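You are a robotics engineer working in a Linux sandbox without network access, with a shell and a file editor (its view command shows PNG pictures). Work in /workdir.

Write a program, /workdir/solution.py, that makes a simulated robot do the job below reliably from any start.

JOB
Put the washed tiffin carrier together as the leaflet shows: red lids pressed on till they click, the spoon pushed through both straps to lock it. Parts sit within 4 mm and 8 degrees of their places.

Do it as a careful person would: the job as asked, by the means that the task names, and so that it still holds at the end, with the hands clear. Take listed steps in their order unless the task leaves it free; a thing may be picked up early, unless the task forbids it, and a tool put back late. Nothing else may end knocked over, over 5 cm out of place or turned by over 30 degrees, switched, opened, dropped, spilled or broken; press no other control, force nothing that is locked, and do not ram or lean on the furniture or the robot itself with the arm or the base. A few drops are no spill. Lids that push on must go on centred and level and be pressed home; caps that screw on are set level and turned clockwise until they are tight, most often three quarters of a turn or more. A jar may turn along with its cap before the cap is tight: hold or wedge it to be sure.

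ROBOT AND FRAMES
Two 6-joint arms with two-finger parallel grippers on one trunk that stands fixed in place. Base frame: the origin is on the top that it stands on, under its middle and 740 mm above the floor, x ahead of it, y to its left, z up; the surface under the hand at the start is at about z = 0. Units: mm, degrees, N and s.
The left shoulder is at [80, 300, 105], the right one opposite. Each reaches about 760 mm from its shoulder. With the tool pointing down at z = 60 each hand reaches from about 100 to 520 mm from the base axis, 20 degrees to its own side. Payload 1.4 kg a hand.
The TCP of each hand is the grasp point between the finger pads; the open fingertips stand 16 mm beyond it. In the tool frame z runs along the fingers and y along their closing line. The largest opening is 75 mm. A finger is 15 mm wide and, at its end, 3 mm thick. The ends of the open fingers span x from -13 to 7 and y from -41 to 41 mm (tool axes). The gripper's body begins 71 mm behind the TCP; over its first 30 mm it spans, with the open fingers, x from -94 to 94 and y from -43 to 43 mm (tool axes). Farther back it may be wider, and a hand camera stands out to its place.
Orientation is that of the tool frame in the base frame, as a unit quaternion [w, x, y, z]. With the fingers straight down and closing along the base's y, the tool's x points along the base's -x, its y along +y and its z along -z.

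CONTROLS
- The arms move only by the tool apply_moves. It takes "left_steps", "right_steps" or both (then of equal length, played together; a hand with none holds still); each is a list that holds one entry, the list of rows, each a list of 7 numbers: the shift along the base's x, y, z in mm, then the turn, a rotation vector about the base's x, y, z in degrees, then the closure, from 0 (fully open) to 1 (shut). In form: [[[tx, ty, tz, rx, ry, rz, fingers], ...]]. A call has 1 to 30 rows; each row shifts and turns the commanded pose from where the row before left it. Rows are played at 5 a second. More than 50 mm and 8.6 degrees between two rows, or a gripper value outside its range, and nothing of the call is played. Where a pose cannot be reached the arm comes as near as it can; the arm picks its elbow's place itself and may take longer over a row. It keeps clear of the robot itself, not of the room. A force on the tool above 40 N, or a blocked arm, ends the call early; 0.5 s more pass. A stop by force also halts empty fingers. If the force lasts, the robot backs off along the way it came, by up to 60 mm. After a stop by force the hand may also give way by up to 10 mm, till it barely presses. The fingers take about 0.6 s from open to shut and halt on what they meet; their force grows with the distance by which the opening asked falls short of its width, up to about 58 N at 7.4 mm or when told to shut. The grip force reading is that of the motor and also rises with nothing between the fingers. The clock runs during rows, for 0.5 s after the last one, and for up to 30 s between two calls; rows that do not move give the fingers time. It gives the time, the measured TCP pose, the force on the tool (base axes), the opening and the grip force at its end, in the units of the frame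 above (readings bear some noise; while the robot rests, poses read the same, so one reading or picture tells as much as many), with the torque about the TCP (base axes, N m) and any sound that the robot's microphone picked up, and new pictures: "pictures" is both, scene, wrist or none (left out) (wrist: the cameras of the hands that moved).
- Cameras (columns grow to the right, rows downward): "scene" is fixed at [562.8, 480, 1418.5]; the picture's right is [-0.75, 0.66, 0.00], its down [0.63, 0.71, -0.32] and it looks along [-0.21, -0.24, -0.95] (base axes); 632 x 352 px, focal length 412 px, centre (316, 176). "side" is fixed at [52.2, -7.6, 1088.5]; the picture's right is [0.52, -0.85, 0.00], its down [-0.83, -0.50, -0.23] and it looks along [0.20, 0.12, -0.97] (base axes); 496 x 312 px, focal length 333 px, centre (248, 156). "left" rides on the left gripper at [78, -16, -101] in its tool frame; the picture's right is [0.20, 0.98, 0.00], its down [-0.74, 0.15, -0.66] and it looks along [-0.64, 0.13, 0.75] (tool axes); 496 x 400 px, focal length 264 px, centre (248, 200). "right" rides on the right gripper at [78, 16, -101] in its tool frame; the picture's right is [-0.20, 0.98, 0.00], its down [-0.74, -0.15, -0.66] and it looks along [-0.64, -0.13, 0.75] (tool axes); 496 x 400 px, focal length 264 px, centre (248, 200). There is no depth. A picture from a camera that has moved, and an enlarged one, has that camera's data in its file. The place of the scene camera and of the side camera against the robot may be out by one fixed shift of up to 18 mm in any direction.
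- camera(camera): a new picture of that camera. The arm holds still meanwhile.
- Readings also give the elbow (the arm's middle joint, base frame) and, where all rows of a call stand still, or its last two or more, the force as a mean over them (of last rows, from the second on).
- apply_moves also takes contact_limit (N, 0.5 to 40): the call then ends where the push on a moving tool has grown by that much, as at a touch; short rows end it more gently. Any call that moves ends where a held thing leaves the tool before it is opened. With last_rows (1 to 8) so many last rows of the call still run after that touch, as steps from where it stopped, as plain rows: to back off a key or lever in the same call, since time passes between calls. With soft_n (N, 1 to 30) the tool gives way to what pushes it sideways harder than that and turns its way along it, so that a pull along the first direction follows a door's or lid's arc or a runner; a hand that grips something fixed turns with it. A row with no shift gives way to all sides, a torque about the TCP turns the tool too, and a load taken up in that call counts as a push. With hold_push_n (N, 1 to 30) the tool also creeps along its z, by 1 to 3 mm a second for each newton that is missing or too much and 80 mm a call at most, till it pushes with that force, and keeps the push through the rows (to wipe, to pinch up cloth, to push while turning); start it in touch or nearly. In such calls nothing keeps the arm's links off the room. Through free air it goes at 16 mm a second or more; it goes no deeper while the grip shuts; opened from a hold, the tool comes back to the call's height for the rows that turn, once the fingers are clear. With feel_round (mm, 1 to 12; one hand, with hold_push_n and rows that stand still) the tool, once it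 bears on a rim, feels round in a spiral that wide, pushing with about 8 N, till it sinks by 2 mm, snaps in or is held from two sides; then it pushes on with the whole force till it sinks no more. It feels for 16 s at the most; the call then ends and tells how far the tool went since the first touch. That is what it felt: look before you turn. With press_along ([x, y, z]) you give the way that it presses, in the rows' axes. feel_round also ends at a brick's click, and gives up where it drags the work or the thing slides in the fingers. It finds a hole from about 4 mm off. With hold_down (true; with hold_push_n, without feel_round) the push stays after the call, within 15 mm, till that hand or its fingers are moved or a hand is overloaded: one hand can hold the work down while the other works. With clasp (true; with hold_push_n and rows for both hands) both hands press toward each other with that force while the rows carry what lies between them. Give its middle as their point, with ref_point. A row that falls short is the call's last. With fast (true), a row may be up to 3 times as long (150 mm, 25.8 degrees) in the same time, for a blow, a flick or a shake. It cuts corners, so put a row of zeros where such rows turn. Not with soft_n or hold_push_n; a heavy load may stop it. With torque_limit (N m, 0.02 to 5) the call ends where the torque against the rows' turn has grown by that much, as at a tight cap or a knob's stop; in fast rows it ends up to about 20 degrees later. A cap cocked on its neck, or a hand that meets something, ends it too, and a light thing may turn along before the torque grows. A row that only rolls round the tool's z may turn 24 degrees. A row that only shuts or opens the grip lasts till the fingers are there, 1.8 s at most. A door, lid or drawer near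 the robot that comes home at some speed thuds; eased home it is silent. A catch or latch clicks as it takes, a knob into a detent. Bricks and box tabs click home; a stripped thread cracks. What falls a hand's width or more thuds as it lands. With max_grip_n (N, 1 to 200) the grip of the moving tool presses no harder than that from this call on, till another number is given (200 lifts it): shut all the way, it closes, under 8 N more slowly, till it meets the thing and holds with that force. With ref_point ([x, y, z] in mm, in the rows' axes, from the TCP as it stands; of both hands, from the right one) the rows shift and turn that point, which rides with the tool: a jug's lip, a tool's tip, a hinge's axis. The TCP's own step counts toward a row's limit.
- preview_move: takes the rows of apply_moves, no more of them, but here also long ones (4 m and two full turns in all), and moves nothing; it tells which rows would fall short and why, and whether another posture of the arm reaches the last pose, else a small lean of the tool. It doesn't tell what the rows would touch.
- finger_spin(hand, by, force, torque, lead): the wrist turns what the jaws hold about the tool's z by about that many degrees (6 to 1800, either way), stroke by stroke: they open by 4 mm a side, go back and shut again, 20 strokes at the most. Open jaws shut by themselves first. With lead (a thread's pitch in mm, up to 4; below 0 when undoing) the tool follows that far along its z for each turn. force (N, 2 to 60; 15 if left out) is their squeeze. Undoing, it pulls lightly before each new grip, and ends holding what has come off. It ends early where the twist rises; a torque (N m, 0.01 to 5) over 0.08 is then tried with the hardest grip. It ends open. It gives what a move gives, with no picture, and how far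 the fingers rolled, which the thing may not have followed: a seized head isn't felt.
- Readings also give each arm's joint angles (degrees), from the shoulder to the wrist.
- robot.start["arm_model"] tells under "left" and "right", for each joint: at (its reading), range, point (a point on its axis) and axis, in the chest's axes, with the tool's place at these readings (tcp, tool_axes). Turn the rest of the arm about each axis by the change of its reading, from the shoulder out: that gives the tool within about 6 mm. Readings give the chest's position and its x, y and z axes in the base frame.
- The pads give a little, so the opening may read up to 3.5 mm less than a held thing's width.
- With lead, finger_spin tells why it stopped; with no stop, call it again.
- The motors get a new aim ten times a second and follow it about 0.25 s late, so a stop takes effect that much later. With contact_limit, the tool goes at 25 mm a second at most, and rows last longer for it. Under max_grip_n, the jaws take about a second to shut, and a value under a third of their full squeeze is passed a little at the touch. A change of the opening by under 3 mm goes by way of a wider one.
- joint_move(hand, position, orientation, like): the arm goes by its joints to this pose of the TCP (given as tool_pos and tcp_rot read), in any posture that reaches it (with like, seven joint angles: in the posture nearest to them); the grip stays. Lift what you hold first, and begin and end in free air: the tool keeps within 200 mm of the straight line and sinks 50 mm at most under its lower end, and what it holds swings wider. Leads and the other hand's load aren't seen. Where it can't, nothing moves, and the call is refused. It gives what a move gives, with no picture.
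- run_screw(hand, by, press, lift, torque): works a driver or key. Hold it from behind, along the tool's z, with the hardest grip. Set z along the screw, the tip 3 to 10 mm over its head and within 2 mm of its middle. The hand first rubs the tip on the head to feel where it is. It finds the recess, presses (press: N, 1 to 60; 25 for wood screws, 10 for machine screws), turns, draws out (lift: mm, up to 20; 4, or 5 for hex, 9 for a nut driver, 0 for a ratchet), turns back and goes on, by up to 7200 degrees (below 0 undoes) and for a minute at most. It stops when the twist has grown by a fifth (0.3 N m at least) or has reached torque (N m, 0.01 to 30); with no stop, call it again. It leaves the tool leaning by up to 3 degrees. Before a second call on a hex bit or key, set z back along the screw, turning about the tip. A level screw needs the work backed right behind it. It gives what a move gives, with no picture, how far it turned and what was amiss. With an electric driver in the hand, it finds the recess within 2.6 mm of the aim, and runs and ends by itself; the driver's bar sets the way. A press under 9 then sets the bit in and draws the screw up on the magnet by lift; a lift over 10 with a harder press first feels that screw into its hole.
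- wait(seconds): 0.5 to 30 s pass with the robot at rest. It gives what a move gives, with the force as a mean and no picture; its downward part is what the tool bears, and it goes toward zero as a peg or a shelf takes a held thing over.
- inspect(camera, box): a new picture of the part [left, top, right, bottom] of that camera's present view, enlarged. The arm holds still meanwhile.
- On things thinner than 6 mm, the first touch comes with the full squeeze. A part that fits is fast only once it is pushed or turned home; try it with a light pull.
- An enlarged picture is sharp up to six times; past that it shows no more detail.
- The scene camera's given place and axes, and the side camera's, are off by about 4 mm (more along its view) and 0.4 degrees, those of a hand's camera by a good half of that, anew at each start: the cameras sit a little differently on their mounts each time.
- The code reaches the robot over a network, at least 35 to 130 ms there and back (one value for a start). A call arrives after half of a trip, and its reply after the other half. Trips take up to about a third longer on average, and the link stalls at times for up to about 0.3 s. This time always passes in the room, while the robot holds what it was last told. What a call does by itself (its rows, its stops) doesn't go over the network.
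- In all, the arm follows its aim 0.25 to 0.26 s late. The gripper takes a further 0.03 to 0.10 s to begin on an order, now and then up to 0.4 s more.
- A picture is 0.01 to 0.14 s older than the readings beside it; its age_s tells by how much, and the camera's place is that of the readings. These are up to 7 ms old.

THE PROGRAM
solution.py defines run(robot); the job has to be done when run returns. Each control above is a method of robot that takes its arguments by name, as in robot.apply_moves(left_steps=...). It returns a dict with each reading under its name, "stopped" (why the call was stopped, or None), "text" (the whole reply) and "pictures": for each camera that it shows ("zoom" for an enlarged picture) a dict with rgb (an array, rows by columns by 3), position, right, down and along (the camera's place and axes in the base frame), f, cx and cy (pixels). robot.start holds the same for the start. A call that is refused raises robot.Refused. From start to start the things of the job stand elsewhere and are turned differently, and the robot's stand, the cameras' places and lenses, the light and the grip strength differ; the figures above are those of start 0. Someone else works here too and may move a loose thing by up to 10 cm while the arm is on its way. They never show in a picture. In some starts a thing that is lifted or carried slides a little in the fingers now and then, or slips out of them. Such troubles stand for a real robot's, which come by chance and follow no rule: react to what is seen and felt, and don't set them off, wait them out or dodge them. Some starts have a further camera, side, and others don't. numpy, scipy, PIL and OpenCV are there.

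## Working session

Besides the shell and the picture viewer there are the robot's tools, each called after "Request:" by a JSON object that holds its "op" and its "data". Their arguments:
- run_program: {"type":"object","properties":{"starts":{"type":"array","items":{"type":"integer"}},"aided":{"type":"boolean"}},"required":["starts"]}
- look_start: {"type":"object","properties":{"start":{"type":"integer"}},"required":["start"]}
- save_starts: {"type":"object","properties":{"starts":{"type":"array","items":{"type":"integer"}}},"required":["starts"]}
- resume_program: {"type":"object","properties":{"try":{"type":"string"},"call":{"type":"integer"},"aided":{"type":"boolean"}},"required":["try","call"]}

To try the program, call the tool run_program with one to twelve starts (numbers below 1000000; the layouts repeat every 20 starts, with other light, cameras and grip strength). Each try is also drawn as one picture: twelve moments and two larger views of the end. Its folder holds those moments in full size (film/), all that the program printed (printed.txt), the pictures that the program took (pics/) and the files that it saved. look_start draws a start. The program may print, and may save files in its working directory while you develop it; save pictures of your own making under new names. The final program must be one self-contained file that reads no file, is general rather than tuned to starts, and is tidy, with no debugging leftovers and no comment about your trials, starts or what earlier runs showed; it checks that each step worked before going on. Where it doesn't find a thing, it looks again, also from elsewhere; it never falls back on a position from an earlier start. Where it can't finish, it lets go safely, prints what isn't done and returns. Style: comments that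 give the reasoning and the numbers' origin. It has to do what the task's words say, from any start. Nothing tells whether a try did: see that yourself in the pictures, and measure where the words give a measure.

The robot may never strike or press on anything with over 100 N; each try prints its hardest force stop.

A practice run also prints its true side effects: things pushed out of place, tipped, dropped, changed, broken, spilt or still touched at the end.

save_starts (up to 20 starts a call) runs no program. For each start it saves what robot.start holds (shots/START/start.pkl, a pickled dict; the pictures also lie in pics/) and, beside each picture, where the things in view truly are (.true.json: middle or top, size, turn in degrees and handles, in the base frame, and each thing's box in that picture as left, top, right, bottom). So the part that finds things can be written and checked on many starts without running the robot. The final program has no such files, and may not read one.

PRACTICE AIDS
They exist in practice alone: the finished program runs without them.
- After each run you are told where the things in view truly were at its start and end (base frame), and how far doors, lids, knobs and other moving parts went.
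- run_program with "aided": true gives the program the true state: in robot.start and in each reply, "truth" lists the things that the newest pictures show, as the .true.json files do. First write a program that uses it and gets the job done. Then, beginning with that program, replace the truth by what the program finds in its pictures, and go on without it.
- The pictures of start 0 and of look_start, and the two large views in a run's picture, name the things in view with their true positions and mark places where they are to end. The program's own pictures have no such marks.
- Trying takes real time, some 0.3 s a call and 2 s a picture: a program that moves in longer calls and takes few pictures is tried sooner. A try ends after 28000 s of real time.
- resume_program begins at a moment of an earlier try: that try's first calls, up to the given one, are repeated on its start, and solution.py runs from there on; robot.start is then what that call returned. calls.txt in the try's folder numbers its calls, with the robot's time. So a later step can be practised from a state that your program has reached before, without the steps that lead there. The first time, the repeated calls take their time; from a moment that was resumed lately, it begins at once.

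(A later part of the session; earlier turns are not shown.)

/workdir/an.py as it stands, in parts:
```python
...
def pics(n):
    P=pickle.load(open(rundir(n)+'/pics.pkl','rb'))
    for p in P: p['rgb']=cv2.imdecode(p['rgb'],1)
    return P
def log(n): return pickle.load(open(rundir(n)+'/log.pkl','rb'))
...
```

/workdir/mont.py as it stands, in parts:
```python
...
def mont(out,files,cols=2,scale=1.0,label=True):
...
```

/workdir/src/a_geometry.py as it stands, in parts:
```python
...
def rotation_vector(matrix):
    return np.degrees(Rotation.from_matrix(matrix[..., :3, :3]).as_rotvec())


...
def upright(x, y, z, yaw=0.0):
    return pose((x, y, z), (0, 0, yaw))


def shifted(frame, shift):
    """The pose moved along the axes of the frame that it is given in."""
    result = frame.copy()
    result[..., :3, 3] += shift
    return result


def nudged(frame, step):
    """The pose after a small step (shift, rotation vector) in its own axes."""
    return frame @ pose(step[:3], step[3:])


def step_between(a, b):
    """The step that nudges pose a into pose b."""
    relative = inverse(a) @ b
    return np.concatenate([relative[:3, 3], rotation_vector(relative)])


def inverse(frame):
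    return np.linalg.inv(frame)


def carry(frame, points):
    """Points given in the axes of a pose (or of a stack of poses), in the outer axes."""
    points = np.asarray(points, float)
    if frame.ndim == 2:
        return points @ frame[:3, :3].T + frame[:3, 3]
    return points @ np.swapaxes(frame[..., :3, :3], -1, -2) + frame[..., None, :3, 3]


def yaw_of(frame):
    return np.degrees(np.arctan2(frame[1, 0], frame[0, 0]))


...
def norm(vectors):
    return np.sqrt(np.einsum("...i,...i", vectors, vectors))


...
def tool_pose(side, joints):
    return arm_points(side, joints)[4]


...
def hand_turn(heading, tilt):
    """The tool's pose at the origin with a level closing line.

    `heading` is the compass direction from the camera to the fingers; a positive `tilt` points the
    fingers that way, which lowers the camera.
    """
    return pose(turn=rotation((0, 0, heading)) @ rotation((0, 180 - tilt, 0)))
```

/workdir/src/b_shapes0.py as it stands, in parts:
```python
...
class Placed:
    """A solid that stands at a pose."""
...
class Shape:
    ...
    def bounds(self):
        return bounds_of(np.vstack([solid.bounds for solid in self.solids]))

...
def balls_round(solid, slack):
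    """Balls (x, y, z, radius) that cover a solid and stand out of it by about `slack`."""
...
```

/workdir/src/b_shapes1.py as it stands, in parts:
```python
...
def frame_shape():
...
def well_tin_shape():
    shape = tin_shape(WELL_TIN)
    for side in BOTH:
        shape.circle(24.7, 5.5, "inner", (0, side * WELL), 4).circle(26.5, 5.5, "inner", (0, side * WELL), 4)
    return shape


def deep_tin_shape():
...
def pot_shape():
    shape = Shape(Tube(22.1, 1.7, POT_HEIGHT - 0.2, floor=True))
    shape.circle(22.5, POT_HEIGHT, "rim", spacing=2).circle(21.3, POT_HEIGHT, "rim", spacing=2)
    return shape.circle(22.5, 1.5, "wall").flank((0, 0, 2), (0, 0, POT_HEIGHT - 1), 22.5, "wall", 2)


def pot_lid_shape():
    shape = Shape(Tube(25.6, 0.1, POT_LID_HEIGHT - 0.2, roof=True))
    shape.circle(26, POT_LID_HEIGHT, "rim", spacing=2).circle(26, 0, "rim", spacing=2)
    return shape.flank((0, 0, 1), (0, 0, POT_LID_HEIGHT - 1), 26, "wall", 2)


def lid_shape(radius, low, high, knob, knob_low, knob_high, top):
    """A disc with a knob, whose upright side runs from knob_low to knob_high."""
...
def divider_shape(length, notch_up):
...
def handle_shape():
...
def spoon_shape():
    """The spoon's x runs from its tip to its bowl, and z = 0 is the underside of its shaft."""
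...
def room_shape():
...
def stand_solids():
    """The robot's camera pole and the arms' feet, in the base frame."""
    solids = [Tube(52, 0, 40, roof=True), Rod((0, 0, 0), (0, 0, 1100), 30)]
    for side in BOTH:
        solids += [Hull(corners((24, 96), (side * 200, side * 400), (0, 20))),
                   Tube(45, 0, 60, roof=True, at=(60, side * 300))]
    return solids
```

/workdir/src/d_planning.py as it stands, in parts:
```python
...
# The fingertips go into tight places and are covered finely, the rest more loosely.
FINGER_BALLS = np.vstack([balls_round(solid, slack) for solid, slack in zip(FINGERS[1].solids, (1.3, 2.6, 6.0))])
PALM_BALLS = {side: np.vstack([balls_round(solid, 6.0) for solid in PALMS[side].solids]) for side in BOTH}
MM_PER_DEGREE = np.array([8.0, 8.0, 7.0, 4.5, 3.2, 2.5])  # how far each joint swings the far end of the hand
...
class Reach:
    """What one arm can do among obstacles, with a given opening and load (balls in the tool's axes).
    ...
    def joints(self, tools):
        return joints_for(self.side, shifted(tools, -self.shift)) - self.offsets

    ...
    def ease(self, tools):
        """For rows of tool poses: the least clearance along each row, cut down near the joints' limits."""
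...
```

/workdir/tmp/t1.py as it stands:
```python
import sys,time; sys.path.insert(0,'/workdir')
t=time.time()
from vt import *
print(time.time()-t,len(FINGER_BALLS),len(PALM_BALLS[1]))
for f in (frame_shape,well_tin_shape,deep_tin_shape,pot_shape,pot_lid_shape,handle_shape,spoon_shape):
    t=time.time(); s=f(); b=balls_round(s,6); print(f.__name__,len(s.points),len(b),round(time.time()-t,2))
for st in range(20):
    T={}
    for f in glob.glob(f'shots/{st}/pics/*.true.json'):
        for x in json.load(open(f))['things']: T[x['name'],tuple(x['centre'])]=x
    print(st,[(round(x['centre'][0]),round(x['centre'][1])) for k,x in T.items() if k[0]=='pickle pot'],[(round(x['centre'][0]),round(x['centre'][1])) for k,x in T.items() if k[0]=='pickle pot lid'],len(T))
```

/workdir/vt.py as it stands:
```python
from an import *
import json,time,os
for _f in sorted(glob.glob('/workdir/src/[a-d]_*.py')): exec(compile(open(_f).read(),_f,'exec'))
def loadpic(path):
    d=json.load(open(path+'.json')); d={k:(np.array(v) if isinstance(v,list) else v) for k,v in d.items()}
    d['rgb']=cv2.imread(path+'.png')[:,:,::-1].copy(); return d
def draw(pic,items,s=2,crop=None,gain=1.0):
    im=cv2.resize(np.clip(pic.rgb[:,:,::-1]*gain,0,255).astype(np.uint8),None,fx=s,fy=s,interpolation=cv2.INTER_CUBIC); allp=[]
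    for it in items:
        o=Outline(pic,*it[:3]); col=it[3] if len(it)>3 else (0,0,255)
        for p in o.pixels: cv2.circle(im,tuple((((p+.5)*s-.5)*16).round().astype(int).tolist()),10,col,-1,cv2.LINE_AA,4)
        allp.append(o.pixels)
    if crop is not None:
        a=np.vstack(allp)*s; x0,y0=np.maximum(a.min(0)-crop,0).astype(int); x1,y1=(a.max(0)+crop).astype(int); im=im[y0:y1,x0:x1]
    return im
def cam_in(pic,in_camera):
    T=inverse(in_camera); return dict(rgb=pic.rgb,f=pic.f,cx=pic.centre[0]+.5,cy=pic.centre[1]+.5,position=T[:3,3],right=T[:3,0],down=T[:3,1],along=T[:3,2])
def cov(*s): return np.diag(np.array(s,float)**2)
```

```bash
cd /workdir && sed -i 's/(1.3, 2.6, 6.0))\])/(1.6, 3.5, 7.0))])/; s/balls_round(solid, 6.0) for solid in PALMS/balls_round(solid, 7.0) for solid in PALMS/' src/d_planning.py && cat > src/d_kinds.py <<'E'

# ======================================================================================
# The kinds of parts, and the ways to take hold of them
# ======================================================================================

FINGER_END = np.array([(7, 0, 16), (-5, 0, 16)], float)  # the two corners of a fingertip


def pinch(x, y, low, heading, tilt):
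    """The tool's pose that has the pads at x, y and the fingers' lowest corner at the level `low`."""
    turn = hand_turn(heading, tilt)
    pad = carry(turn, (0, 0, 9))
    return shifted(turn, (x - pad[0], y - pad[1], low - carry(turn, FINGER_END)[:, 2].min()))


class Kind:
    """A kind of part. `grips` are tool poses in its axes, each with a cost (mm of clearance worth giving for it)."""

    def __init__(self, name, shape, period, width=0.0, grips=(), force=200):
        self.name, self.shape, self.width, self.force = name, shape, width, force
        self.period = period  # it looks the same after this turn; 0 if it is round
        self.turns = np.array([upright(0, 0, 0, yaw) for yaw in range(0, 360, period or 12)])
        self.grips = np.array([grip for grip, _ in grips])
        self.costs = np.array([cost for _, cost in grips])
        self.balls = balls_round(shape, 5.0)
        self.height = shape.bounds[1, 2]
        self.radius = norm(shape.points[:, :2]).max()


def round_grips(*lows):
    return [(pinch(0, 0, low, 0, tilt), abs(tilt - 15) / 25 + extra)
            for low, extra in lows for tilt in (-20, -10, 0, 10, 20, 30, 38, 46)]


def rim_grips(height):
    """Across the wall. A tilted fin lies less far along the curved wall than an upright one."""
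    middle = (TIN_RADIUS + TIN_INSIDE) / 2
    return [(pinch(middle * np.cos(np.radians(angle)), middle * np.sin(np.radians(angle)), height - 17, angle + way, tilt),
             abs(tilt - 28) / 10)
            for angle in range(30, 151, 12) for way in (-90, 90) for tilt in (10, 20, 28, 36, 44)]


def divider_grips():
    return [(pinch(x, 0, DIVIDER_HEIGHT - 10, 0, tilt), abs(x) / 20 + abs(tilt - 15) / 25)
            for x in (-32, -24, -16, -10, 10, 16, 24) for tilt in (-10, 0, 10, 18, 26, 34, 42)]


def bar_grips():
    return [(pinch(x, 0, 37, 0, tilt), abs(x) / 10 + abs(tilt - 25) / 25)
            for x in (-24, -12, 0, 12) for tilt in (0, 10, 20, 28, 36, 44, 52)]


def bowl_grips():
    """Across the bowl, which stays outside the straps; from behind it, the camera looks along the shaft."""
    return [(pinch(SPOON_BOWL + 2, 0, -6.5, heading, tilt), abs(tilt - 25) / 25 + extra)
            for heading, extra in ((180, 0), (0, 4)) for tilt in (-10, 0, 10, 18, 26, 34, 42)]


FRAME = Kind("frame", frame_shape(), 180)
TWO_WELL_TIN = Kind("two-well tin", well_tin_shape(), 180, 2.6, rim_grips(WELL_TIN))
GROOVED_TIN = Kind("deep tin", deep_tin_shape(), 180, 2.6, rim_grips(DEEP_TIN))
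POT = Kind("pot", pot_shape(), 0, 45, round_grips((POT_HEIGHT - 14, 0), (POT_HEIGHT - 9, 1.5)))
POT_LID = Kind("red lid", pot_lid_shape(), 0, 52, round_grips((2.5, 0)))
LONG_DIVIDER = Kind("long divider", divider_shape(104, True), 180, 3, divider_grips())
SHORT_DIVIDER = Kind("short divider", divider_shape(92, False), 180, 3, divider_grips())
FLAT_LID = Kind("flat lid", lid_shape(55.5, 0, 2, 7.8, 4.5, 12.8, 14), 0, 15.6, round_grips((4.5, 0)))
KNOB_LID = Kind("knobbed lid", lid_shape(60.5, TIN_FOOT, 8, 15.6, 9.4, 19.6, 21), 0, 31.2, round_grips((10.5, 0)))
HANDLE = Kind("handle", handle_shape(), 180, 16, bar_grips())
SPOON = Kind("spoon", spoon_shape(), 360, 27, bowl_grips())
E
mv src/d_planning.py src/d_planning0.py; cat > feas.py <<'E'
from vt import *
import sys
NAMES={'tiffin frame':FRAME,'two-well tin':TWO_WELL_TIN,'pickle pot':POT,'deep grooved tin':GROOVED_TIN,'long divider':LONG_DIVIDER,'short divider':SHORT_DIVIDER,'flat inner lid':FLAT_LID,'black-knobbed lid':KNOB_LID,'carrying handle':HANDLE,'locking spoon':SPOON,'pickle pot lid':POT_LID}
ROOM=room_shape()
def truth(st):
    T={}
    for f in glob.glob(f'/workdir/shots/{st}/pics/*.true.json'):
        for x in json.load(open(f))['things']: T[x['name'],tuple(x['centre'])]=x
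    out=[]
    for x in T.values():
        k=NAMES[x['name']]; out.append((k,upright(*x['centre'][:2],x['foot_top_z'][0]+(3 if k is SPOON else 0),x['yaw'])))
    room=upright(500,0,0) if st in (4,7,9,16,17,19) else upright(550,150,0)
    return room,out
def evalg(side,kind,solids,at,opening,rise,way=UP):
    R=Reach(side,np.zeros(6),np.zeros(3),solids,opening)
    tools=(at@kind.turns[:,None]@kind.grips[None]).reshape(-1,4,4)
    rows=np.stack([shifted(tools,way*h) for h in np.linspace(0,rise,max(3,int(rise/20)+1))],1)
    return R.ease(rows).reshape(len(kind.turns),-1)
def desc(kind,g):
    G=kind.grips[g]; return f"x{G[0,3]+G[0,2]*9:.0f},y{G[1,3]+G[1,2]*9:.0f},t{np.degrees(np.arcsin(-G[2,0])):.0f}"
if __name__=='__main__':
  for st in map(int,sys.argv[1:]):
    room,things=truth(st); F=[p for k,p in things if k is FRAME][0]
    fixed=[Placed(s,room) for s in ROOM.solids]+stand_solids()
    steps=[(TWO_WELL_TIN,upright(0,0,4),192),(POT,upright(0,WELL,6.5),60),(POT,upright(0,-WELL,6.5),60),(POT_LID,upright(0,WELL,29.5),40),(POT_LID,upright(0,-WELL,29.5),40),
      (GROOVED_TIN,upright(0,0,47),149),(LONG_DIVIDER,upright(0,0,49.5),66),(SHORT_DIVIDER,upright(0,0,49.5,90),66),(FLAT_LID,upright(0,0,77.5),119),
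      (TWO_WELL_TIN,upright(0,0,99),97),(POT,upright(0,WELL,101.5),60),(POT,upright(0,-WELL,101.5),60),(POT_LID,upright(0,WELL,124.5),40),(POT_LID,upright(0,-WELL,124.5),40),
      (KNOB_LID,upright(0,0,142),54),(HANDLE,upright(0,0,163),33),(SPOON,upright(12.3,0,168),0),(SPOON,upright(-12.3,0,168,180),0)]
    print('== start',st,F[:2,3],round(yaw_of(F)))
    built=[Placed(FRAME.shape,F)]; loose=[(k,p) for k,p in things if k is not FRAME]; t0=time.time()
    for kind,rel,rise in steps:
        at=F@rel; line=f'{kind.name:14s}'
        src=[x for x in loose if x[0] is kind]
        for side in (1,-1):
            way=UP if kind is not SPOON else at[:3,0]
            pl=evalg(side,kind,fixed+built+[Placed(k.shape,p) for k,p in loose if kind is not SPOON or k is not SPOON],at,kind.width+7,rise or 170,way).max(0)
            g=np.argmax(np.minimum(pl,8)-kind.costs); line+=f' | {"LR"[side<0]} place {pl[g]:5.1f} {desc(kind,g):14s}'
            if src:
                pk=evalg(side,kind,fixed+built+[Placed(k.shape,p) for k,p in loose if p is not src[0][1]],src[0][1],kind.width+14,40).max(0)
                both=np.minimum(pk,pl); line+=f' pick {pk.max():5.1f} both {both.max():5.1f}'
        print(line)
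        if kind is not SPOON:
            built.append(Placed(kind.shape,at))
            if src: loose=[x for x in loose if x is not src[0]]
    print(round(time.time()-t0,1),'s')
E
python3 tmp/t1.py | head -1; python3 feas.py 0 4 3 12
```

```text
0.43019938468933105 149 87
== start 0 [350. 150.] -90
two-well tin   | L place   8.9 x-12,y57,t28   pick  30.0 both   8.9 | R place  10.0 x35,y47,t44    pick -300.0 both -300.0
pot            | L place   3.7 x0,y0,t38      pick  21.2 both   3.7 | R place   3.7 x0,y0,t38      pick  21.2 both   3.7
pot            | L place   2.5 x0,y0,t0       pick  21.2 both   3.6 | R place  -0.7 x0,y0,t-20     pick  21.2 both  -0.7
red lid        | L place   0.2 x0,y0,t38      pick   2.7 both   0.2 | R place   0.2 x0,y0,t38      pick   2.7 both   0.2
red lid        | L place  -0.0 x0,y0,t20      pick   2.7 both   0.1 | R place  -1.4 x0,y0,t30      pick   2.7 both  -0.7
deep tin       | L place  12.8 x-12,y57,t36   pick  30.0 both  26.5 | R place  26.7 x24,y54,t44    pick -300.0 both -300.0
long divider   | L place  -0.8 x16,y0,t10     pick -300.0 both -300.0 | R place  -8.0 x16,y0,t42     pick  18.2 both  -8.0
short divider  | L place   7.0 x-24,y0,t10    pick  18.2 both  -3.4 | R place  -4.0 x-32,y0,t42    pick  18.2 both  -4.0
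flat lid       | L place   4.4 x0,y0,t20      pick   4.7 both   4.7 | R place   5.0 x0,y0,t46      pick   4.7 both   4.7
two-well tin   | L place   8.9 x-12,y57,t28   pick  30.0 both  26.7 | R place  10.0 x35,y47,t44    pick -300.0 both -300.0
pot            | L place   3.9 x0,y0,t38      pick -300.0 both -300.0 | R place  -4.1 x0,y0,t38      pick  20.2 both  -3.3
pot            | L place   2.9 x0,y0,t10      pick  21.2 both  -1.0 | R place  -4.0 x0,y0,t38      pick  21.2 both  -3.7
red lid        | L place   3.2 x0,y0,t38      | R place  -3.2 x0,y0,t38     
red lid        | L place   1.9 x0,y0,t10      | R place  -2.2 x0,y0,t38     
knobbed lid    | L place  18.4 x0,y0,t20      pick  10.7 both  10.7 | R place  15.5 x0,y0,t46      pick -300.0 both -300.0
handle         | L place   7.3 x12,y0,t52     pick -300.0 both -300.0 | R place  30.0 x0,y0,t52      pick  30.0 both  30.0
spoon          | L place -11.8 x82,y0,t34     pick   0.8 both -11.8 | R place   9.9 x82,y0,t26     pick   0.9 both   0.8
spoon          | L place  -3.3 x82,y0,t0      pick   0.8 both -20.4 | R place -300.0 x82,y0,t26     pick   0.9 both -300.0
1.3 s
== start 4 [300.   0.] -90
two-well tin   | L place   9.4 x-12,y57,t28   pick  30.0 both  24.9 | R place   8.6 x12,y57,t28    pick  30.0 both  24.9
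pot            | L place   3.7 x0,y0,t38      pick  21.2 both   3.7 | R place   3.7 x0,y0,t38      pick  21.2 both   3.7
pot            | L place   2.5 x0,y0,t0       pick  21.2 both  -2.1 | R place   2.5 x0,y0,t0       pick  21.2 both   3.6
red lid        | L place   0.2 x0,y0,t38      pick   2.0 both   0.1 | R place   0.2 x0,y0,t38      pick   2.7 both   0.2
red lid        | L place  -0.0 x0,y0,t20      pick   2.7 both  -1.4 | R place  -0.0 x0,y0,t20      pick   2.7 both   0.1
deep tin       | L place  11.1 x-12,y57,t28   pick  30.0 both  26.5 | R place  11.1 x12,y57,t28    pick  22.6 both  14.9
long divider   | L place  -3.4 x-32,y0,t10    pick -300.0 both -300.0 | R place  -3.4 x-32,y0,t10    pick  18.2 both  -3.4
short divider  | L place   7.0 x-24,y0,t10    pick -300.0 both -300.0 | R place   7.0 x-24,y0,t10    pick  18.2 both   7.0
flat lid       | L place   4.6 x0,y0,t30      pick   4.7 both   4.7 | R place   4.6 x0,y0,t30      pick   4.7 both   4.7
two-well tin   | L place  21.9 x0,y59,t28     pick  30.0 both  14.4 | R place  12.0 x44,y39,t28    pick -300.0 both -300.0
pot            | L place   3.9 x0,y0,t38      pick -300.0 both -300.0 | R place   3.9 x0,y0,t38      pick  21.2 both   4.1
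pot            | L place   0.8 x0,y0,t20      pick   5.9 both  -1.0 | R place   0.8 x0,y0,t20      pick   7.3 both  -0.6
red lid        | L place   3.2 x0,y0,t38      | R place   3.2 x0,y0,t38     
red lid        | L place   0.1 x0,y0,t20      | R place   0.1 x0,y0,t20     
knobbed lid    | L place  11.9 x0,y0,t20      pick  10.7 both  10.7 | R place  11.9 x0,y0,t20      pick -300.0 both -300.0
handle         | L place  30.0 x0,y0,t36      pick -300.0 both -300.0 | R place  30.0 x0,y0,t36      pick  30.0 both  30.0
spoon          | L place -300.0 x82,y0,t26     pick   0.8 both -300.0 | R place  -0.2 x82,y0,t10     pick   0.9 both  -1.6
spoon          | L place  -0.2 x82,y0,t10     pick   0.8 both -124.0 | R place -300.0 x82,y0,t26     pick   0.9 both -300.0
1.5 s
== start 3 [229. 152.] 3
two-well tin   | L place   8.6 x12,y57,t28    pick  30.0 both   8.6 | R place  11.5 x-24,y54,t36   pick -300.0 both -300.0
pot            | L place   2.5 x0,y0,t0       pick -300.0 both -300.0 | R place   3.7 x0,y0,t38      pick  21.1 both   3.7
pot            | L place   3.7 x0,y0,t38      pick -300.0 both -300.0 | R place   2.5 x0,y0,t10      pick  21.2 both   0.8
red lid        | L place  -0.0 x0,y0,t20      pick   2.7 both   0.1 | R place   0.2 x0,y0,t38      pick   2.7 both   0.2
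red lid        | L place   0.2 x0,y0,t38      pick   2.7 both   0.2 | R place  -0.0 x0,y0,t20      pick   2.7 both  -0.0
deep tin       | L place   9.9 x12,y57,t28    pick  30.0 both  14.3 | R place  10.8 x-24,y54,t36   pick -300.0 both -300.0
long divider   | L place  -1.3 x10,y0,t-10    pick -300.0 both -300.0 | R place  -8.0 x16,y0,t42     pick  18.2 both  -8.0
short divider  | L place   7.0 x-24,y0,t10    pick  -3.9 both  -7.5 | R place   6.3 x-24,y0,t18    pick  18.2 both   6.3
flat lid       | L place   4.4 x0,y0,t20      pick   4.7 both   4.7 | R place   4.6 x0,y0,t30      pick   4.7 both   4.7
two-well tin   | L place  12.0 x44,y39,t28    pick  30.0 both  26.7 | R place  22.3 x-24,y54,t36   pick -300.0 both -300.0
pot            | L place  -0.2 x0,y0,t10      pick  19.7 both   0.8 | R place   3.9 x0,y0,t38      pick  21.2 both   4.1
pot            | L place   3.9 x0,y0,t38      pick -300.0 both -300.0 | R place  -1.0 x0,y0,t30      pick  21.2 both  -1.0
red lid        | L place   1.9 x0,y0,t10      | R place   3.2 x0,y0,t38     
red lid        | L place   3.2 x0,y0,t38      | R place   0.1 x0,y0,t20     
knobbed lid    | L place  17.4 x0,y0,t20      pick  10.7 both  10.7 | R place   8.5 x0,y0,t30      pick -300.0 both -300.0
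handle         | L place  13.5 x0,y0,t44      pick -300.0 both -300.0 | R place -300.0 x0,y0,t28      pick  30.0 both -300.0
spoon          | L place   2.3 x82,y0,t26     pick   0.8 both   0.7 | R place -300.0 x82,y0,t26     pick   0.9 both -300.0
spoon          | L place -16.6 x82,y0,t0      pick   0.8 both -38.4 | R place -300.0 x82,y0,t26     pick   0.9 both -300.0
1.2 s
== start 12 [392. 146.] -180
two-well tin   | L place   8.6 x12,y57,t28    pick  30.0 both  14.4 | R place   6.5 x-35,y47,t44   pick -300.0 both -300.0
pot            | L place   3.7 x0,y0,t38      pick  21.2 both   3.7 | R place  -1.0 x0,y0,t30      pick  21.1 both  -1.0
pot            | L place   2.5 x0,y0,t0       pick  21.2 both   2.5 | R place   3.7 x0,y0,t38      pick   9.6 both  -2.9
red lid        | L place  -0.0 x0,y0,t20      pick   2.7 both   0.2 | R place  -1.4 x0,y0,t30      pick   2.7 both  -1.4
red lid        | L place  -0.0 x0,y0,t20      pick   2.7 both   0.1 | R place   0.2 x0,y0,t38      pick   2.7 both   0.2
deep tin       | L place  11.1 x12,y57,t28    pick  30.0 both  14.9 | R place -300.0 x51,y29,t28    pick -300.0 both -300.0
long divider   | L place  -0.6 x-24,y0,t0     pick -300.0 both -300.0 | R place -300.0 x-10,y0,t18    pick  18.2 both -300.0
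short divider  | L place   7.0 x-24,y0,t10    pick  18.2 both  -3.4 | R place   2.7 x16,y0,t42     pick  18.2 both   2.7
flat lid       | L place   4.6 x0,y0,t30      pick   4.7 both   4.7 | R place   5.1 x0,y0,t46      pick   4.7 both   4.7
two-well tin   | L place  12.0 x44,y39,t28    pick  30.0 both  26.7 | R place   6.5 x-35,y47,t44   pick -300.0 both -300.0
pot            | L place   3.9 x0,y0,t38      pick  19.5 both   3.9 | R place  -2.5 x0,y0,t38      pick  19.5 both  -2.5
pot            | L place  -0.7 x0,y0,t10      pick  21.2 both  -2.3 | R place  -4.7 x0,y0,t46      pick  21.2 both  -3.3
red lid        | L place   3.2 x0,y0,t38      | R place  -2.1 x0,y0,t38     
red lid        | L place   0.1 x0,y0,t20      | R place   1.2 x0,y0,t46     
knobbed lid    | L place  17.4 x0,y0,t20      pick  10.7 both  10.7 | R place  18.3 x0,y0,t46      pick -300.0 both -300.0
handle         | L place  21.1 x0,y0,t28      pick -300.0 both -300.0 | R place -300.0 x0,y0,t28      pick  30.0 both -300.0
spoon          | L place  -2.3 x82,y0,t18     pick   0.8 both -97.7 | R place -300.0 x82,y0,t26     pick   0.9 both -300.0
spoon          | L place -300.0 x82,y0,t26     pick   0.8 both -300.0 | R place -300.0 x82,y0,t26     pick   0.9 both -300.0
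1.2 s
```

```bash
cd /workdir && cat e3.py | head -40; python3 - <<'E'
from vt import *
for n in (3,4,(7,13)):
    P=pics(n); print(n,[(i,p['cam'],round(float(p['f']))) for i,p in enumerate(P)])
P=pics(4)
ims=[p['rgb'][:,:,::-1] for p in P if p['cam'] in('left','right')]
mont('tmp/a.png',[np.clip(255*(i/255.)**.55,0,255).astype(np.uint8) for i in ims[:16]],4,.95)
E
```

```text
def run(robot):
    e=Ex(robot)
    try:
        t=time.time(); rng=np.random.default_rng(1)
        key=int(abs(robot.start['pictures']['scene']['position'][0])*10)
        e.go('right',[330,-300,140],tool_R(0,0))
        e.go('left',[380,400,150],tool_R(0,10))
        e.tag='cal'; n=0
        while n<26:
            yaw=rng.uniform(-110,110); tilt=rng.uniform(-8,35); z=rng.uniform(120,260)
            R=tool_R(yaw,tilt); tgt=np.array([rng.uniform(300,440),rng.uniform(360,470),50])
            look=R@np.array([-.45,.1,.89]); look/=np.linalg.norm(look)
            cam=R@np.array([78,-16,-101.]); p=tgt-look*min(300,(z+cam[2]-50)/-look[2])-cam; p[2]=z
            q=ik('left',p,R); W=p-44*R[:,0]-166*R[:,2]
            if margin(q)<4 or p[1]<320 or p[1]>600 or p[0]>470 or (p+cam)[1]<280 or (p+cam)[0]<170 or W[0]>520 or W[1]>640 or q[1]<-20: continue
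            p0,R0=e.cmd['left']; q0=ik('left',p0,R0)
            if abs(q0[5]-q[5])>120: continue
            m=int(np.ceil(max(np.linalg.norm(p-p0)/35,np.abs(q-q0).sum()/12)))+1
            poses=[(p0,R0)]+[fk('left',q0+(q-q0)*i/m) for i in range(1,m+1)]
            if min(a[0][2] for a in poses)<105 or min(a[0][1] for a in poses)<310: continue
            rows=[[*(b[0]-a[0]).tolist(),*rotvec(b[1]@a[1].T).tolist(),0] for a,b in zip(poses,poses[1:])]+[[0]*7]
            r=e.call('apply_moves',left_steps=[rows],fast=True); e.cmd['left']=(p,R)
            if r['stopped']: print(r['stopped']); e.cmd['left']=e.pose('left')
            e.tag='cal'; e.snap('left'); n+=1
            if n%3==0:
                amp=np.array([1,-1,1.5,-2,2,3.]); poses=[(p,R)]+[fk('left',q+amp*(-1)**i*(1-i/8)) for i in range(9)]
                rows=[[*(b[0]-a[0]).tolist(),*rotvec(b[1]@a[1].T).tolist(),0] for a,b in zip(poses,poses[1:])]
                e.call('apply_moves',left_steps=[rows],fast=True); e.tag='dith'; e.snap('left')
        print(t,time.time())
    finally: e.save()Traceback (most recent call last):
  File "<stdin>", line 3, in <module>
  File "/workdir/an.py", line 7, in pics
    P=pickle.load(open(rundir(n)+'/pics.pkl','rb'))
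                  ~~~~^^^^^^^^^^^^^^^^^^^^^^^^^^^^
FileNotFoundError: [Errno 2] No such file or directory: '/workdir/runs/003_start10/pics.pkl'
```

View /workdir/tmp/a.png

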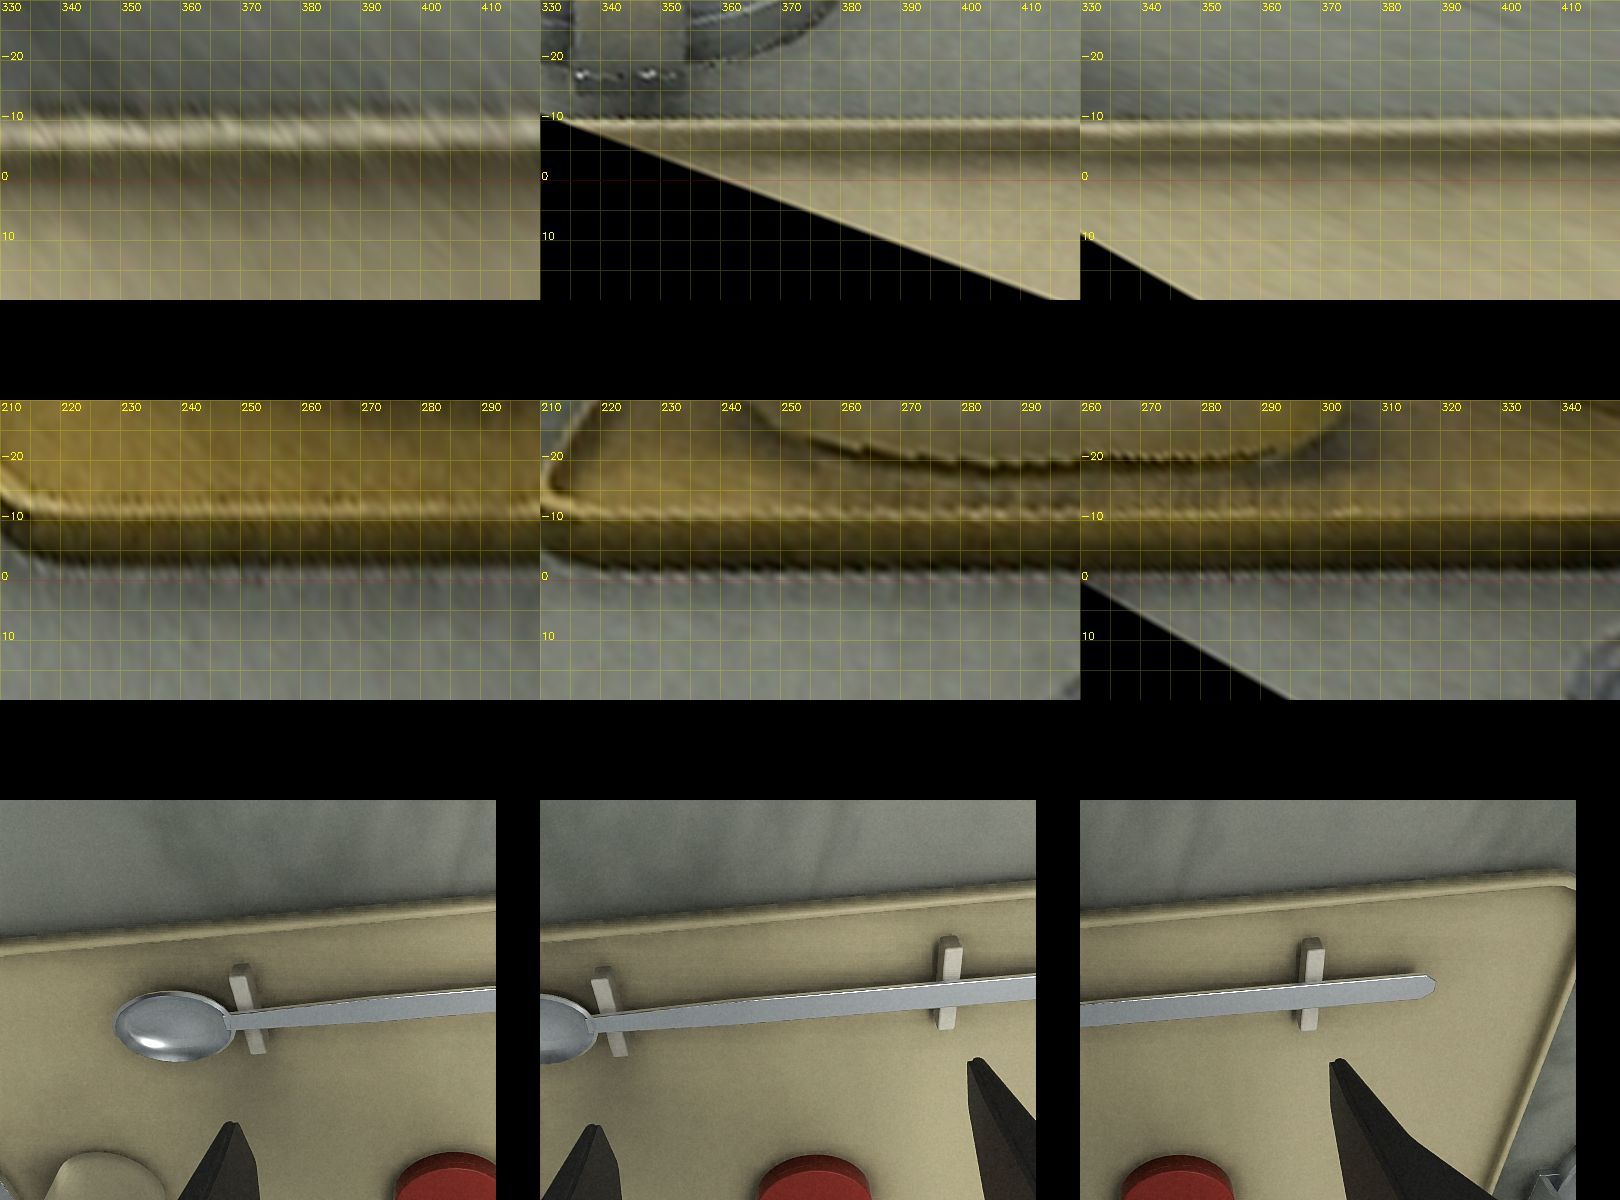

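```bash
cd /workdir && python3 - <<'E'
from vt import *
for n in (4,(7,13)):
    P=pics(n); print(n,[(i,p['cam'],round(float(p['f']))) for i,p in enumerate(P)])
P=pics(4)
ims=[p['rgb'][:,:,::-1] for p in P if p['cam'] in('left','right')]
mont('tmp/a.png',[np.clip(255*(i/255.)**.55,0,255).astype(np.uint8) for i in ims[:16]],4,.95)
E
```

```text
4 [(0, 'scene', 520), (1, 'side', 952), (2, 'scene', 520), (3, 'side', 952), (4, 'scene', 520), (5, 'side', 952), (6, 'scene', 520), (7, 'side', 952), (8, 'scene', 520), (9, 'side', 952), (10, 'scene', 520), (11, 'side', 960), (12, 'scene', 520), (13, 'side', 952)]
(7, 13) [(0, 'right', 264), (1, 'right', 264), (2, 'right', 264), (3, 'right', 264), (4, 'right', 264), (5, 'left', 264), (6, 'left', 264), (7, 'left', 264), (8, 'left', 264), (9, 'left', 264), (10, 'left', 264), (11, 'left', 264), (12, 'left', 264), (13, 'left', 264)]Traceback (most recent call last):
  File "<stdin>", line 6, in <module>
  File "/workdir/mont.py", line 5, in mont
    h=max(i.shape[0] for i in ims); w=max(i.shape[1] for i in ims)
ValueError: max() iterable argument is empty
```

View /workdir/tmp/a.png

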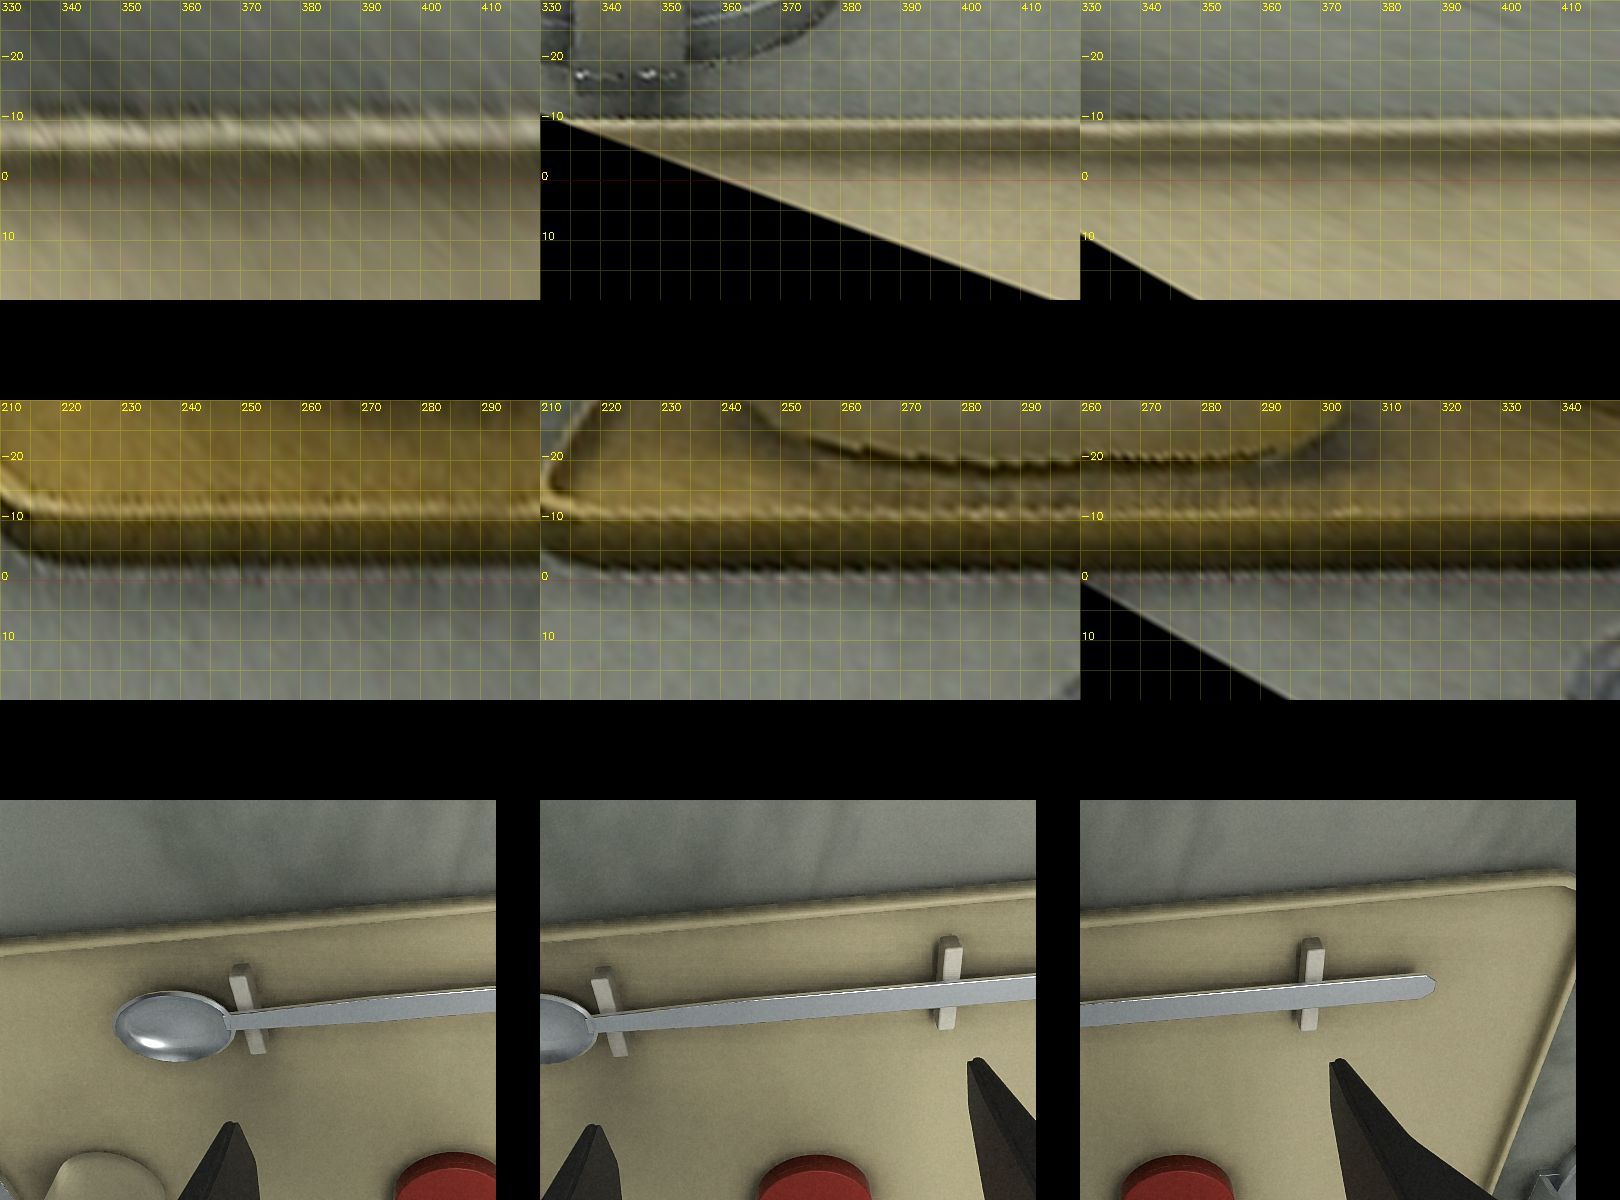

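```bash
cd /workdir
cat > src/d_tracking.py <<'E'

# ======================================================================================
# Where things are: a tree of poses, with one Kalman filter for all their errors
#
# The arms' readings are off by several degrees, and the cameras sit loosely on their mounts.
# These errors stay put, so each picture of a part also teaches the filter about the arm.
# ======================================================================================

FREE = np.inf  # as a sigma: nothing is known or claimed


def variances(*sigmas):
    return np.diag(np.square(np.array(sigmas, float)))


def passed_down(local):
    """How a small step of a pose shows in the axes of another that is fixed to it at `local`."""
    turn, result = local[:3, :3].T, np.zeros((6, 6))
    result[:3, :3] = result[3:, 3:] = turn
    result[:3, 3:] = turn @ np.radians(np.cross(np.eye(3), local[:3, 3])).T
    return result


class Node:
    """A pose relative to a parent (None: the base frame). Its error is a step in its own axes."""

    def __init__(self, parent, local):
        self.parent, self.local, self.slot = parent, local, None

    @property
    def pose(self):
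        return self.local if self.parent is None else self.parent.pose @ self.local

    @property
    def place(self):
        return self.pose[:3, 3]

    def own_sway(self):
        return np.eye(6)

    def correct(self, step):
        self.local = nudged(self.local, step)

    def rides_on(self, other):
        return self is other or (self.parent is not None and self.parent.rides_on(other))


class Links(Node):
    """The tool's pose from the joints. The errors: an offset for each joint, and a shift of the whole arm."""

    def __init__(self, side, joints):
        self.parent, self.slot, self.side = None, None, side
        self.home, self.errors = joints, np.zeros(9)
        self.set_joints(joints)

    def set_joints(self, joints):
        self.joints = joints
        trials = self.errors + np.vstack([np.zeros(9), 0.01 * np.eye(9)])
        # The readings are truest where the hand starts, so the offsets count from there.
        shifts = (trials[:, 6:] + tool_pose(self.side, self.home)[:3, 3]
                  - tool_pose(self.side, self.home + trials[:, :6])[:, :3, 3])
        tools = shifted(tool_pose(self.side, joints + trials[:, :6]), shifts)
        self.offsets, self.shift, self.local = self.errors[:6], shifts[0], tools[0]
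        steps = inverse(tools[0]) @ tools[1:]
        self._sway = np.hstack([steps[:, :3, 3], rotation_vector(steps)]).T / 0.01

    def own_sway(self):
        return self._sway

    def correct(self, step):
        self.errors = self.errors + step
        self.set_joints(self.joints)


class Part(Node):
    def __init__(self, kind, parent, local):
        super().__init__(parent, local)
        self.kind, self.shape = kind, kind.shape

    @property
    def solid(self):
        return Placed(self.shape, self.pose)


class Belief:
    """The joint uncertainty of all nodes."""

    def __init__(self):
        self.nodes, self.covariance = [], np.zeros((0, 0))

    def add(self, node, *sigmas):
        size = len(self.covariance)
        node.slot = slice(size, size + len(sigmas))
        self.covariance = np.pad(self.covariance, (0, len(sigmas)))
        self.nodes.append(node)
        self.loosen(node, *sigmas)
        return node

    def loosen(self, node, *sigmas):
        self.covariance[node.slot, node.slot] += variances(*sigmas)

    def sway(self, node):
        """The step of a node's pose in the base frame for each error of the state."""
        if node is None:
            return np.zeros((6, len(self.covariance)))
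        result = passed_down(node.local) @ self.sway(node.parent)
        result[:, node.slot] += node.own_sway()
        return result

    def relative(self, node, base):
        """A node's pose in the axes of another, and the sway of that."""
        local = node.pose if base is None else inverse(base.pose) @ node.pose
        return local, self.sway(node) - passed_down(local) @ self.sway(base)

    def doubt(self, node, base):
        sway = self.relative(node, base)[1]
        return sway @ self.covariance @ sway.T

    def learn(self, node, base, found, information, doubt):
        """Take in a fit of a node's relative pose that was made with `doubt` as its prior."""
        local, sway = self.relative(node, base)
        cross = self.covariance @ sway.T
        change = cross @ np.linalg.solve(doubt, step_between(local, found))
        self.covariance -= cross @ np.linalg.solve(np.eye(6) + information @ doubt, information) @ cross.T
        self.covariance = (self.covariance + self.covariance.T) / 2
        for other in self.nodes:
            other.correct(change[other.slot])

    def assume(self, node, base, local, *sigmas):
        """Take in that a node stands at this relative pose, as sure as the sigmas say."""
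        doubt = self.doubt(node, base) + 1e-6 * np.eye(6)
        information = np.diag(1 / np.square(np.array(sigmas, float)))
        present = self.relative(node, base)[0]
        step = doubt @ np.linalg.solve(np.eye(6) + information @ doubt, information @ step_between(present, local))
        self.learn(node, base, nudged(present, step), information, doubt)

    def transform(self, node, rows):
        """Replace a node's errors by this blend of all errors."""
        self.covariance[node.slot] = rows @ self.covariance
        self.covariance[:, node.slot] = self.covariance @ rows.T

    def hand_over(self, node, parent):
        """From now on the node moves with this parent."""
        node.local, sway = self.relative(node, parent)
        node.parent = parent
        self.transform(node, sway)

    def reset(self, node, parent, local, *sigmas):
        """Forget where a node was."""
        node.parent, node.local = parent, local
        self.transform(node, np.zeros((6, len(self.covariance))))
        self.loosen(node, *sigmas)

    def fade(self, node, kept, *sigmas):
        """Let a small error partly give way to a fresh one of the same size."""
        rows = np.zeros((6, len(self.covariance)))
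        rows[:, node.slot] = kept * np.eye(6)
        self.transform(node, rows)
        node.local = nudged(np.eye(4), kept * step_between(np.eye(4), node.local))
        self.loosen(node, *np.sqrt(1 - kept ** 2) * np.array(sigmas))
E
python3 - <<'E'
from vt import *
L=log(6)
r=L[0][3]; print({k:v for k,v in r.items() if k!='text'}); 
S=pickle.load(open('shots/0/start.pkl','rb')); print(S.keys()); print({k:v for k,v in S['pictures']['left'].items() if k!='rgb'})
for st in range(20):
    S=pickle.load(open(f'shots/{st}/start.pkl','rb')); c=S['pictures']['scene']; print(st,c['position'].round(),c['along'].round(2),round(c['f']),c['rgb'].shape,'side' in S['pictures'],round(S['pictures']['left']['f'],1),S['pictures']['left']['rgb'].shape)
L=log((7,13))
for x in L[:14]: print(x[1],[r[-1] for k,v in x[2].items() if 'steps' in k for r in v[0]][-1:],x[3].get('right_grip_width'),x[3].get('stopped'))
E
```

```text
{'stopped': None, 'time_s': 0.8, 'left_tool_pos': [399.3, 296.4, 121.6], 'left_tcp_rot': [0.003, -0.004, 1.0, -0.004], 'left_contact_force': [0.7, -0.5, 0.1], 'left_mean force': [0.37, -0.49, 0.73], 'left_wrist_torque': [0.01, -0.01, -0.01], 'left_grip_width': 75.0, 'left_gripper_force': 0.0, 'left_joint angles': [0.3, 24.6, 0.0, 75.3, 79.7, 89.5, 0.7], 'left_elbow': [189.9, 299.1, 344.9], 'right_tool_pos': [399.7, -296.9, 130.6], 'right_tcp_rot': [0.004, -0.005, 1.0, 0.005], 'right_contact_force': [0.1, 0.5, 0.5], 'right_mean force': [0.04, 0.07, -0.24], 'right_wrist_torque': [0.01, -0.01, 0.0], 'right_grip_width': 75.0, 'right_gripper_force': 0.1, 'right_joint angles': [0.3, 24.8, 0.0, 73.0, 81.8, 89.5, -0.3], 'right_elbow': [190.9, -299.0, 345.0], "right joints allow a turn about the tool's z of": [120.0, -120.0], 'chest position': [0.1, -0.1, 104.9], 'chest axes':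 [[1.0, 0.0, 0.0], [0.0, 1.0, 0.0], [0.0, 0.0, 1.0]]}
dict_keys(['stopped', 'text', 'time_s', 'left_tool_pos', 'left_tcp_rot', 'left_contact_force', 'left_wrist_torque', 'left_grip_width', 'left_gripper_force', 'left_joint angles', 'left_elbow', 'right_tool_pos', 'right_tcp_rot', 'right_contact_force', 'right_wrist_torque', 'right_grip_width', 'right_gripper_force', 'right_joint angles', 'right_elbow', 'chest position', 'chest axes', 'pictures', 'arm_model'])
{'position': array([320.3, 279.6, 232.1]), 'right': array([-0.21,  0.98, -0.  ]), 'down': array([0.74, 0.16, 0.65]), 'along': array([ 0.64,  0.13, -0.76]), 'f': 264.3, 'cx': 248.0, 'cy': 200.0, 'age_s': 0.096}
0 [ 563.  480. 1418.] [-0.21 -0.24 -0.95] 412 (352, 632, 3) True 264.3 (400, 496, 3)
1 [-82.  20. 616.] [ 0.52  0.13 -0.84] 212 (352, 632, 3) True 264.3 (400, 496, 3)
2 [-82.  22. 616.] [ 0.53  0.15 -0.84] 218 (352, 632, 3) True 264.3 (400, 496, 3)
3 [ 377.  401. 1100.] [-0.12 -0.27 -0.96] 280 (352, 632, 3) True 264.3 (400, 496, 3)
4 [ -20.   99. 1072.] [ 0.17 -0.16 -0.97] 323 (352, 632, 3) True 264.3 (400, 496, 3)
5 [ 366.  438. 1461.] [-0.08 -0.21 -0.97] 412 (352, 632, 3) True 264.3 (400, 496, 3)
6 [-166.    8. 1427.] [ 0.33  0.06 -0.94] 484 (352, 632, 3) True 264.3 (400, 496, 3)
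7 [-127.   26. 1420.] [ 0.24 -0.1  -0.97] 484 (352, 632, 3) True 264.3 (400, 496, 3)
8 [  47. -153. 1111.] [ 0.14  0.17 -0.98] 291 (352, 632, 3) True 264.3 (400, 496, 3)
9 [ 365. -144. 1517.] [-0.1   0.04 -0.99] 443 (352, 632, 3) True 264.3 (400, 496, 3)
10 [-88.  20. 610.] [ 0.46  0.13 -0.88] 257 (352, 632, 3) True 264.3 (400, 496, 3)
11 [-76.   6. 620.] [ 0.58  0.04 -0.81] 273 (352, 632, 3) True 264.3 (400, 496, 3)
12 [ -41.    9. 1435.] [ 0.26  0.05 -0.96] 484 (352, 632, 3) True 264.3 (400, 496, 3)
13 [ 554.  399. 1065.] [-0.27 -0.22 -0.94] 321 (352, 632, 3) True 264.3 (400, 496, 3)
14 [-205.  -82. 1446.] [ 0.3   0.13 -0.94] 484 (352, 632, 3) True 264.3 (400, 496, 3)
15 [-73.   6. 624.] [ 0.62  0.04 -0.79] 251 (352, 632, 3) True 264.3 (400, 496, 3)
16 [ 270. -364. 1488.] [ 0.01  0.19 -0.98] 414 (352, 632, 3) True 264.3 (400, 496, 3)
17 [  13. -325. 1099.] [ 0.16  0.22 -0.96] 347 (352, 632, 3) True 264.3 (400, 496, 3)
18 [-90.  27. 610.] [ 0.45  0.17 -0.88] 211 (352, 632, 3) True 264.3 (400, 496, 3)
19 [ 358. -386. 1486.] [-0.14  0.21 -0.97] 423 (352, 632, 3) True 264.3 (400, 496, 3)
apply_moves [0.0] 75.0 None
apply_moves [0.0] 75.0 None
apply_moves [0] 75.0 None
apply_moves [0.3] 53.0 None
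apply_moves [0.6] 30.0 None
apply_moves [0.85] 11.0 None
apply_moves [1] 0.0 None
apply_moves [0.0] 0.0 None
apply_moves [0.0] 0.0 None
apply_moves [0] 0.0 None
apply_moves [0.3] 0.0 None
apply_moves [0.6] 0.0 None
apply_moves [0.85] 0.0 None
apply_moves [1] 0.0 None
```

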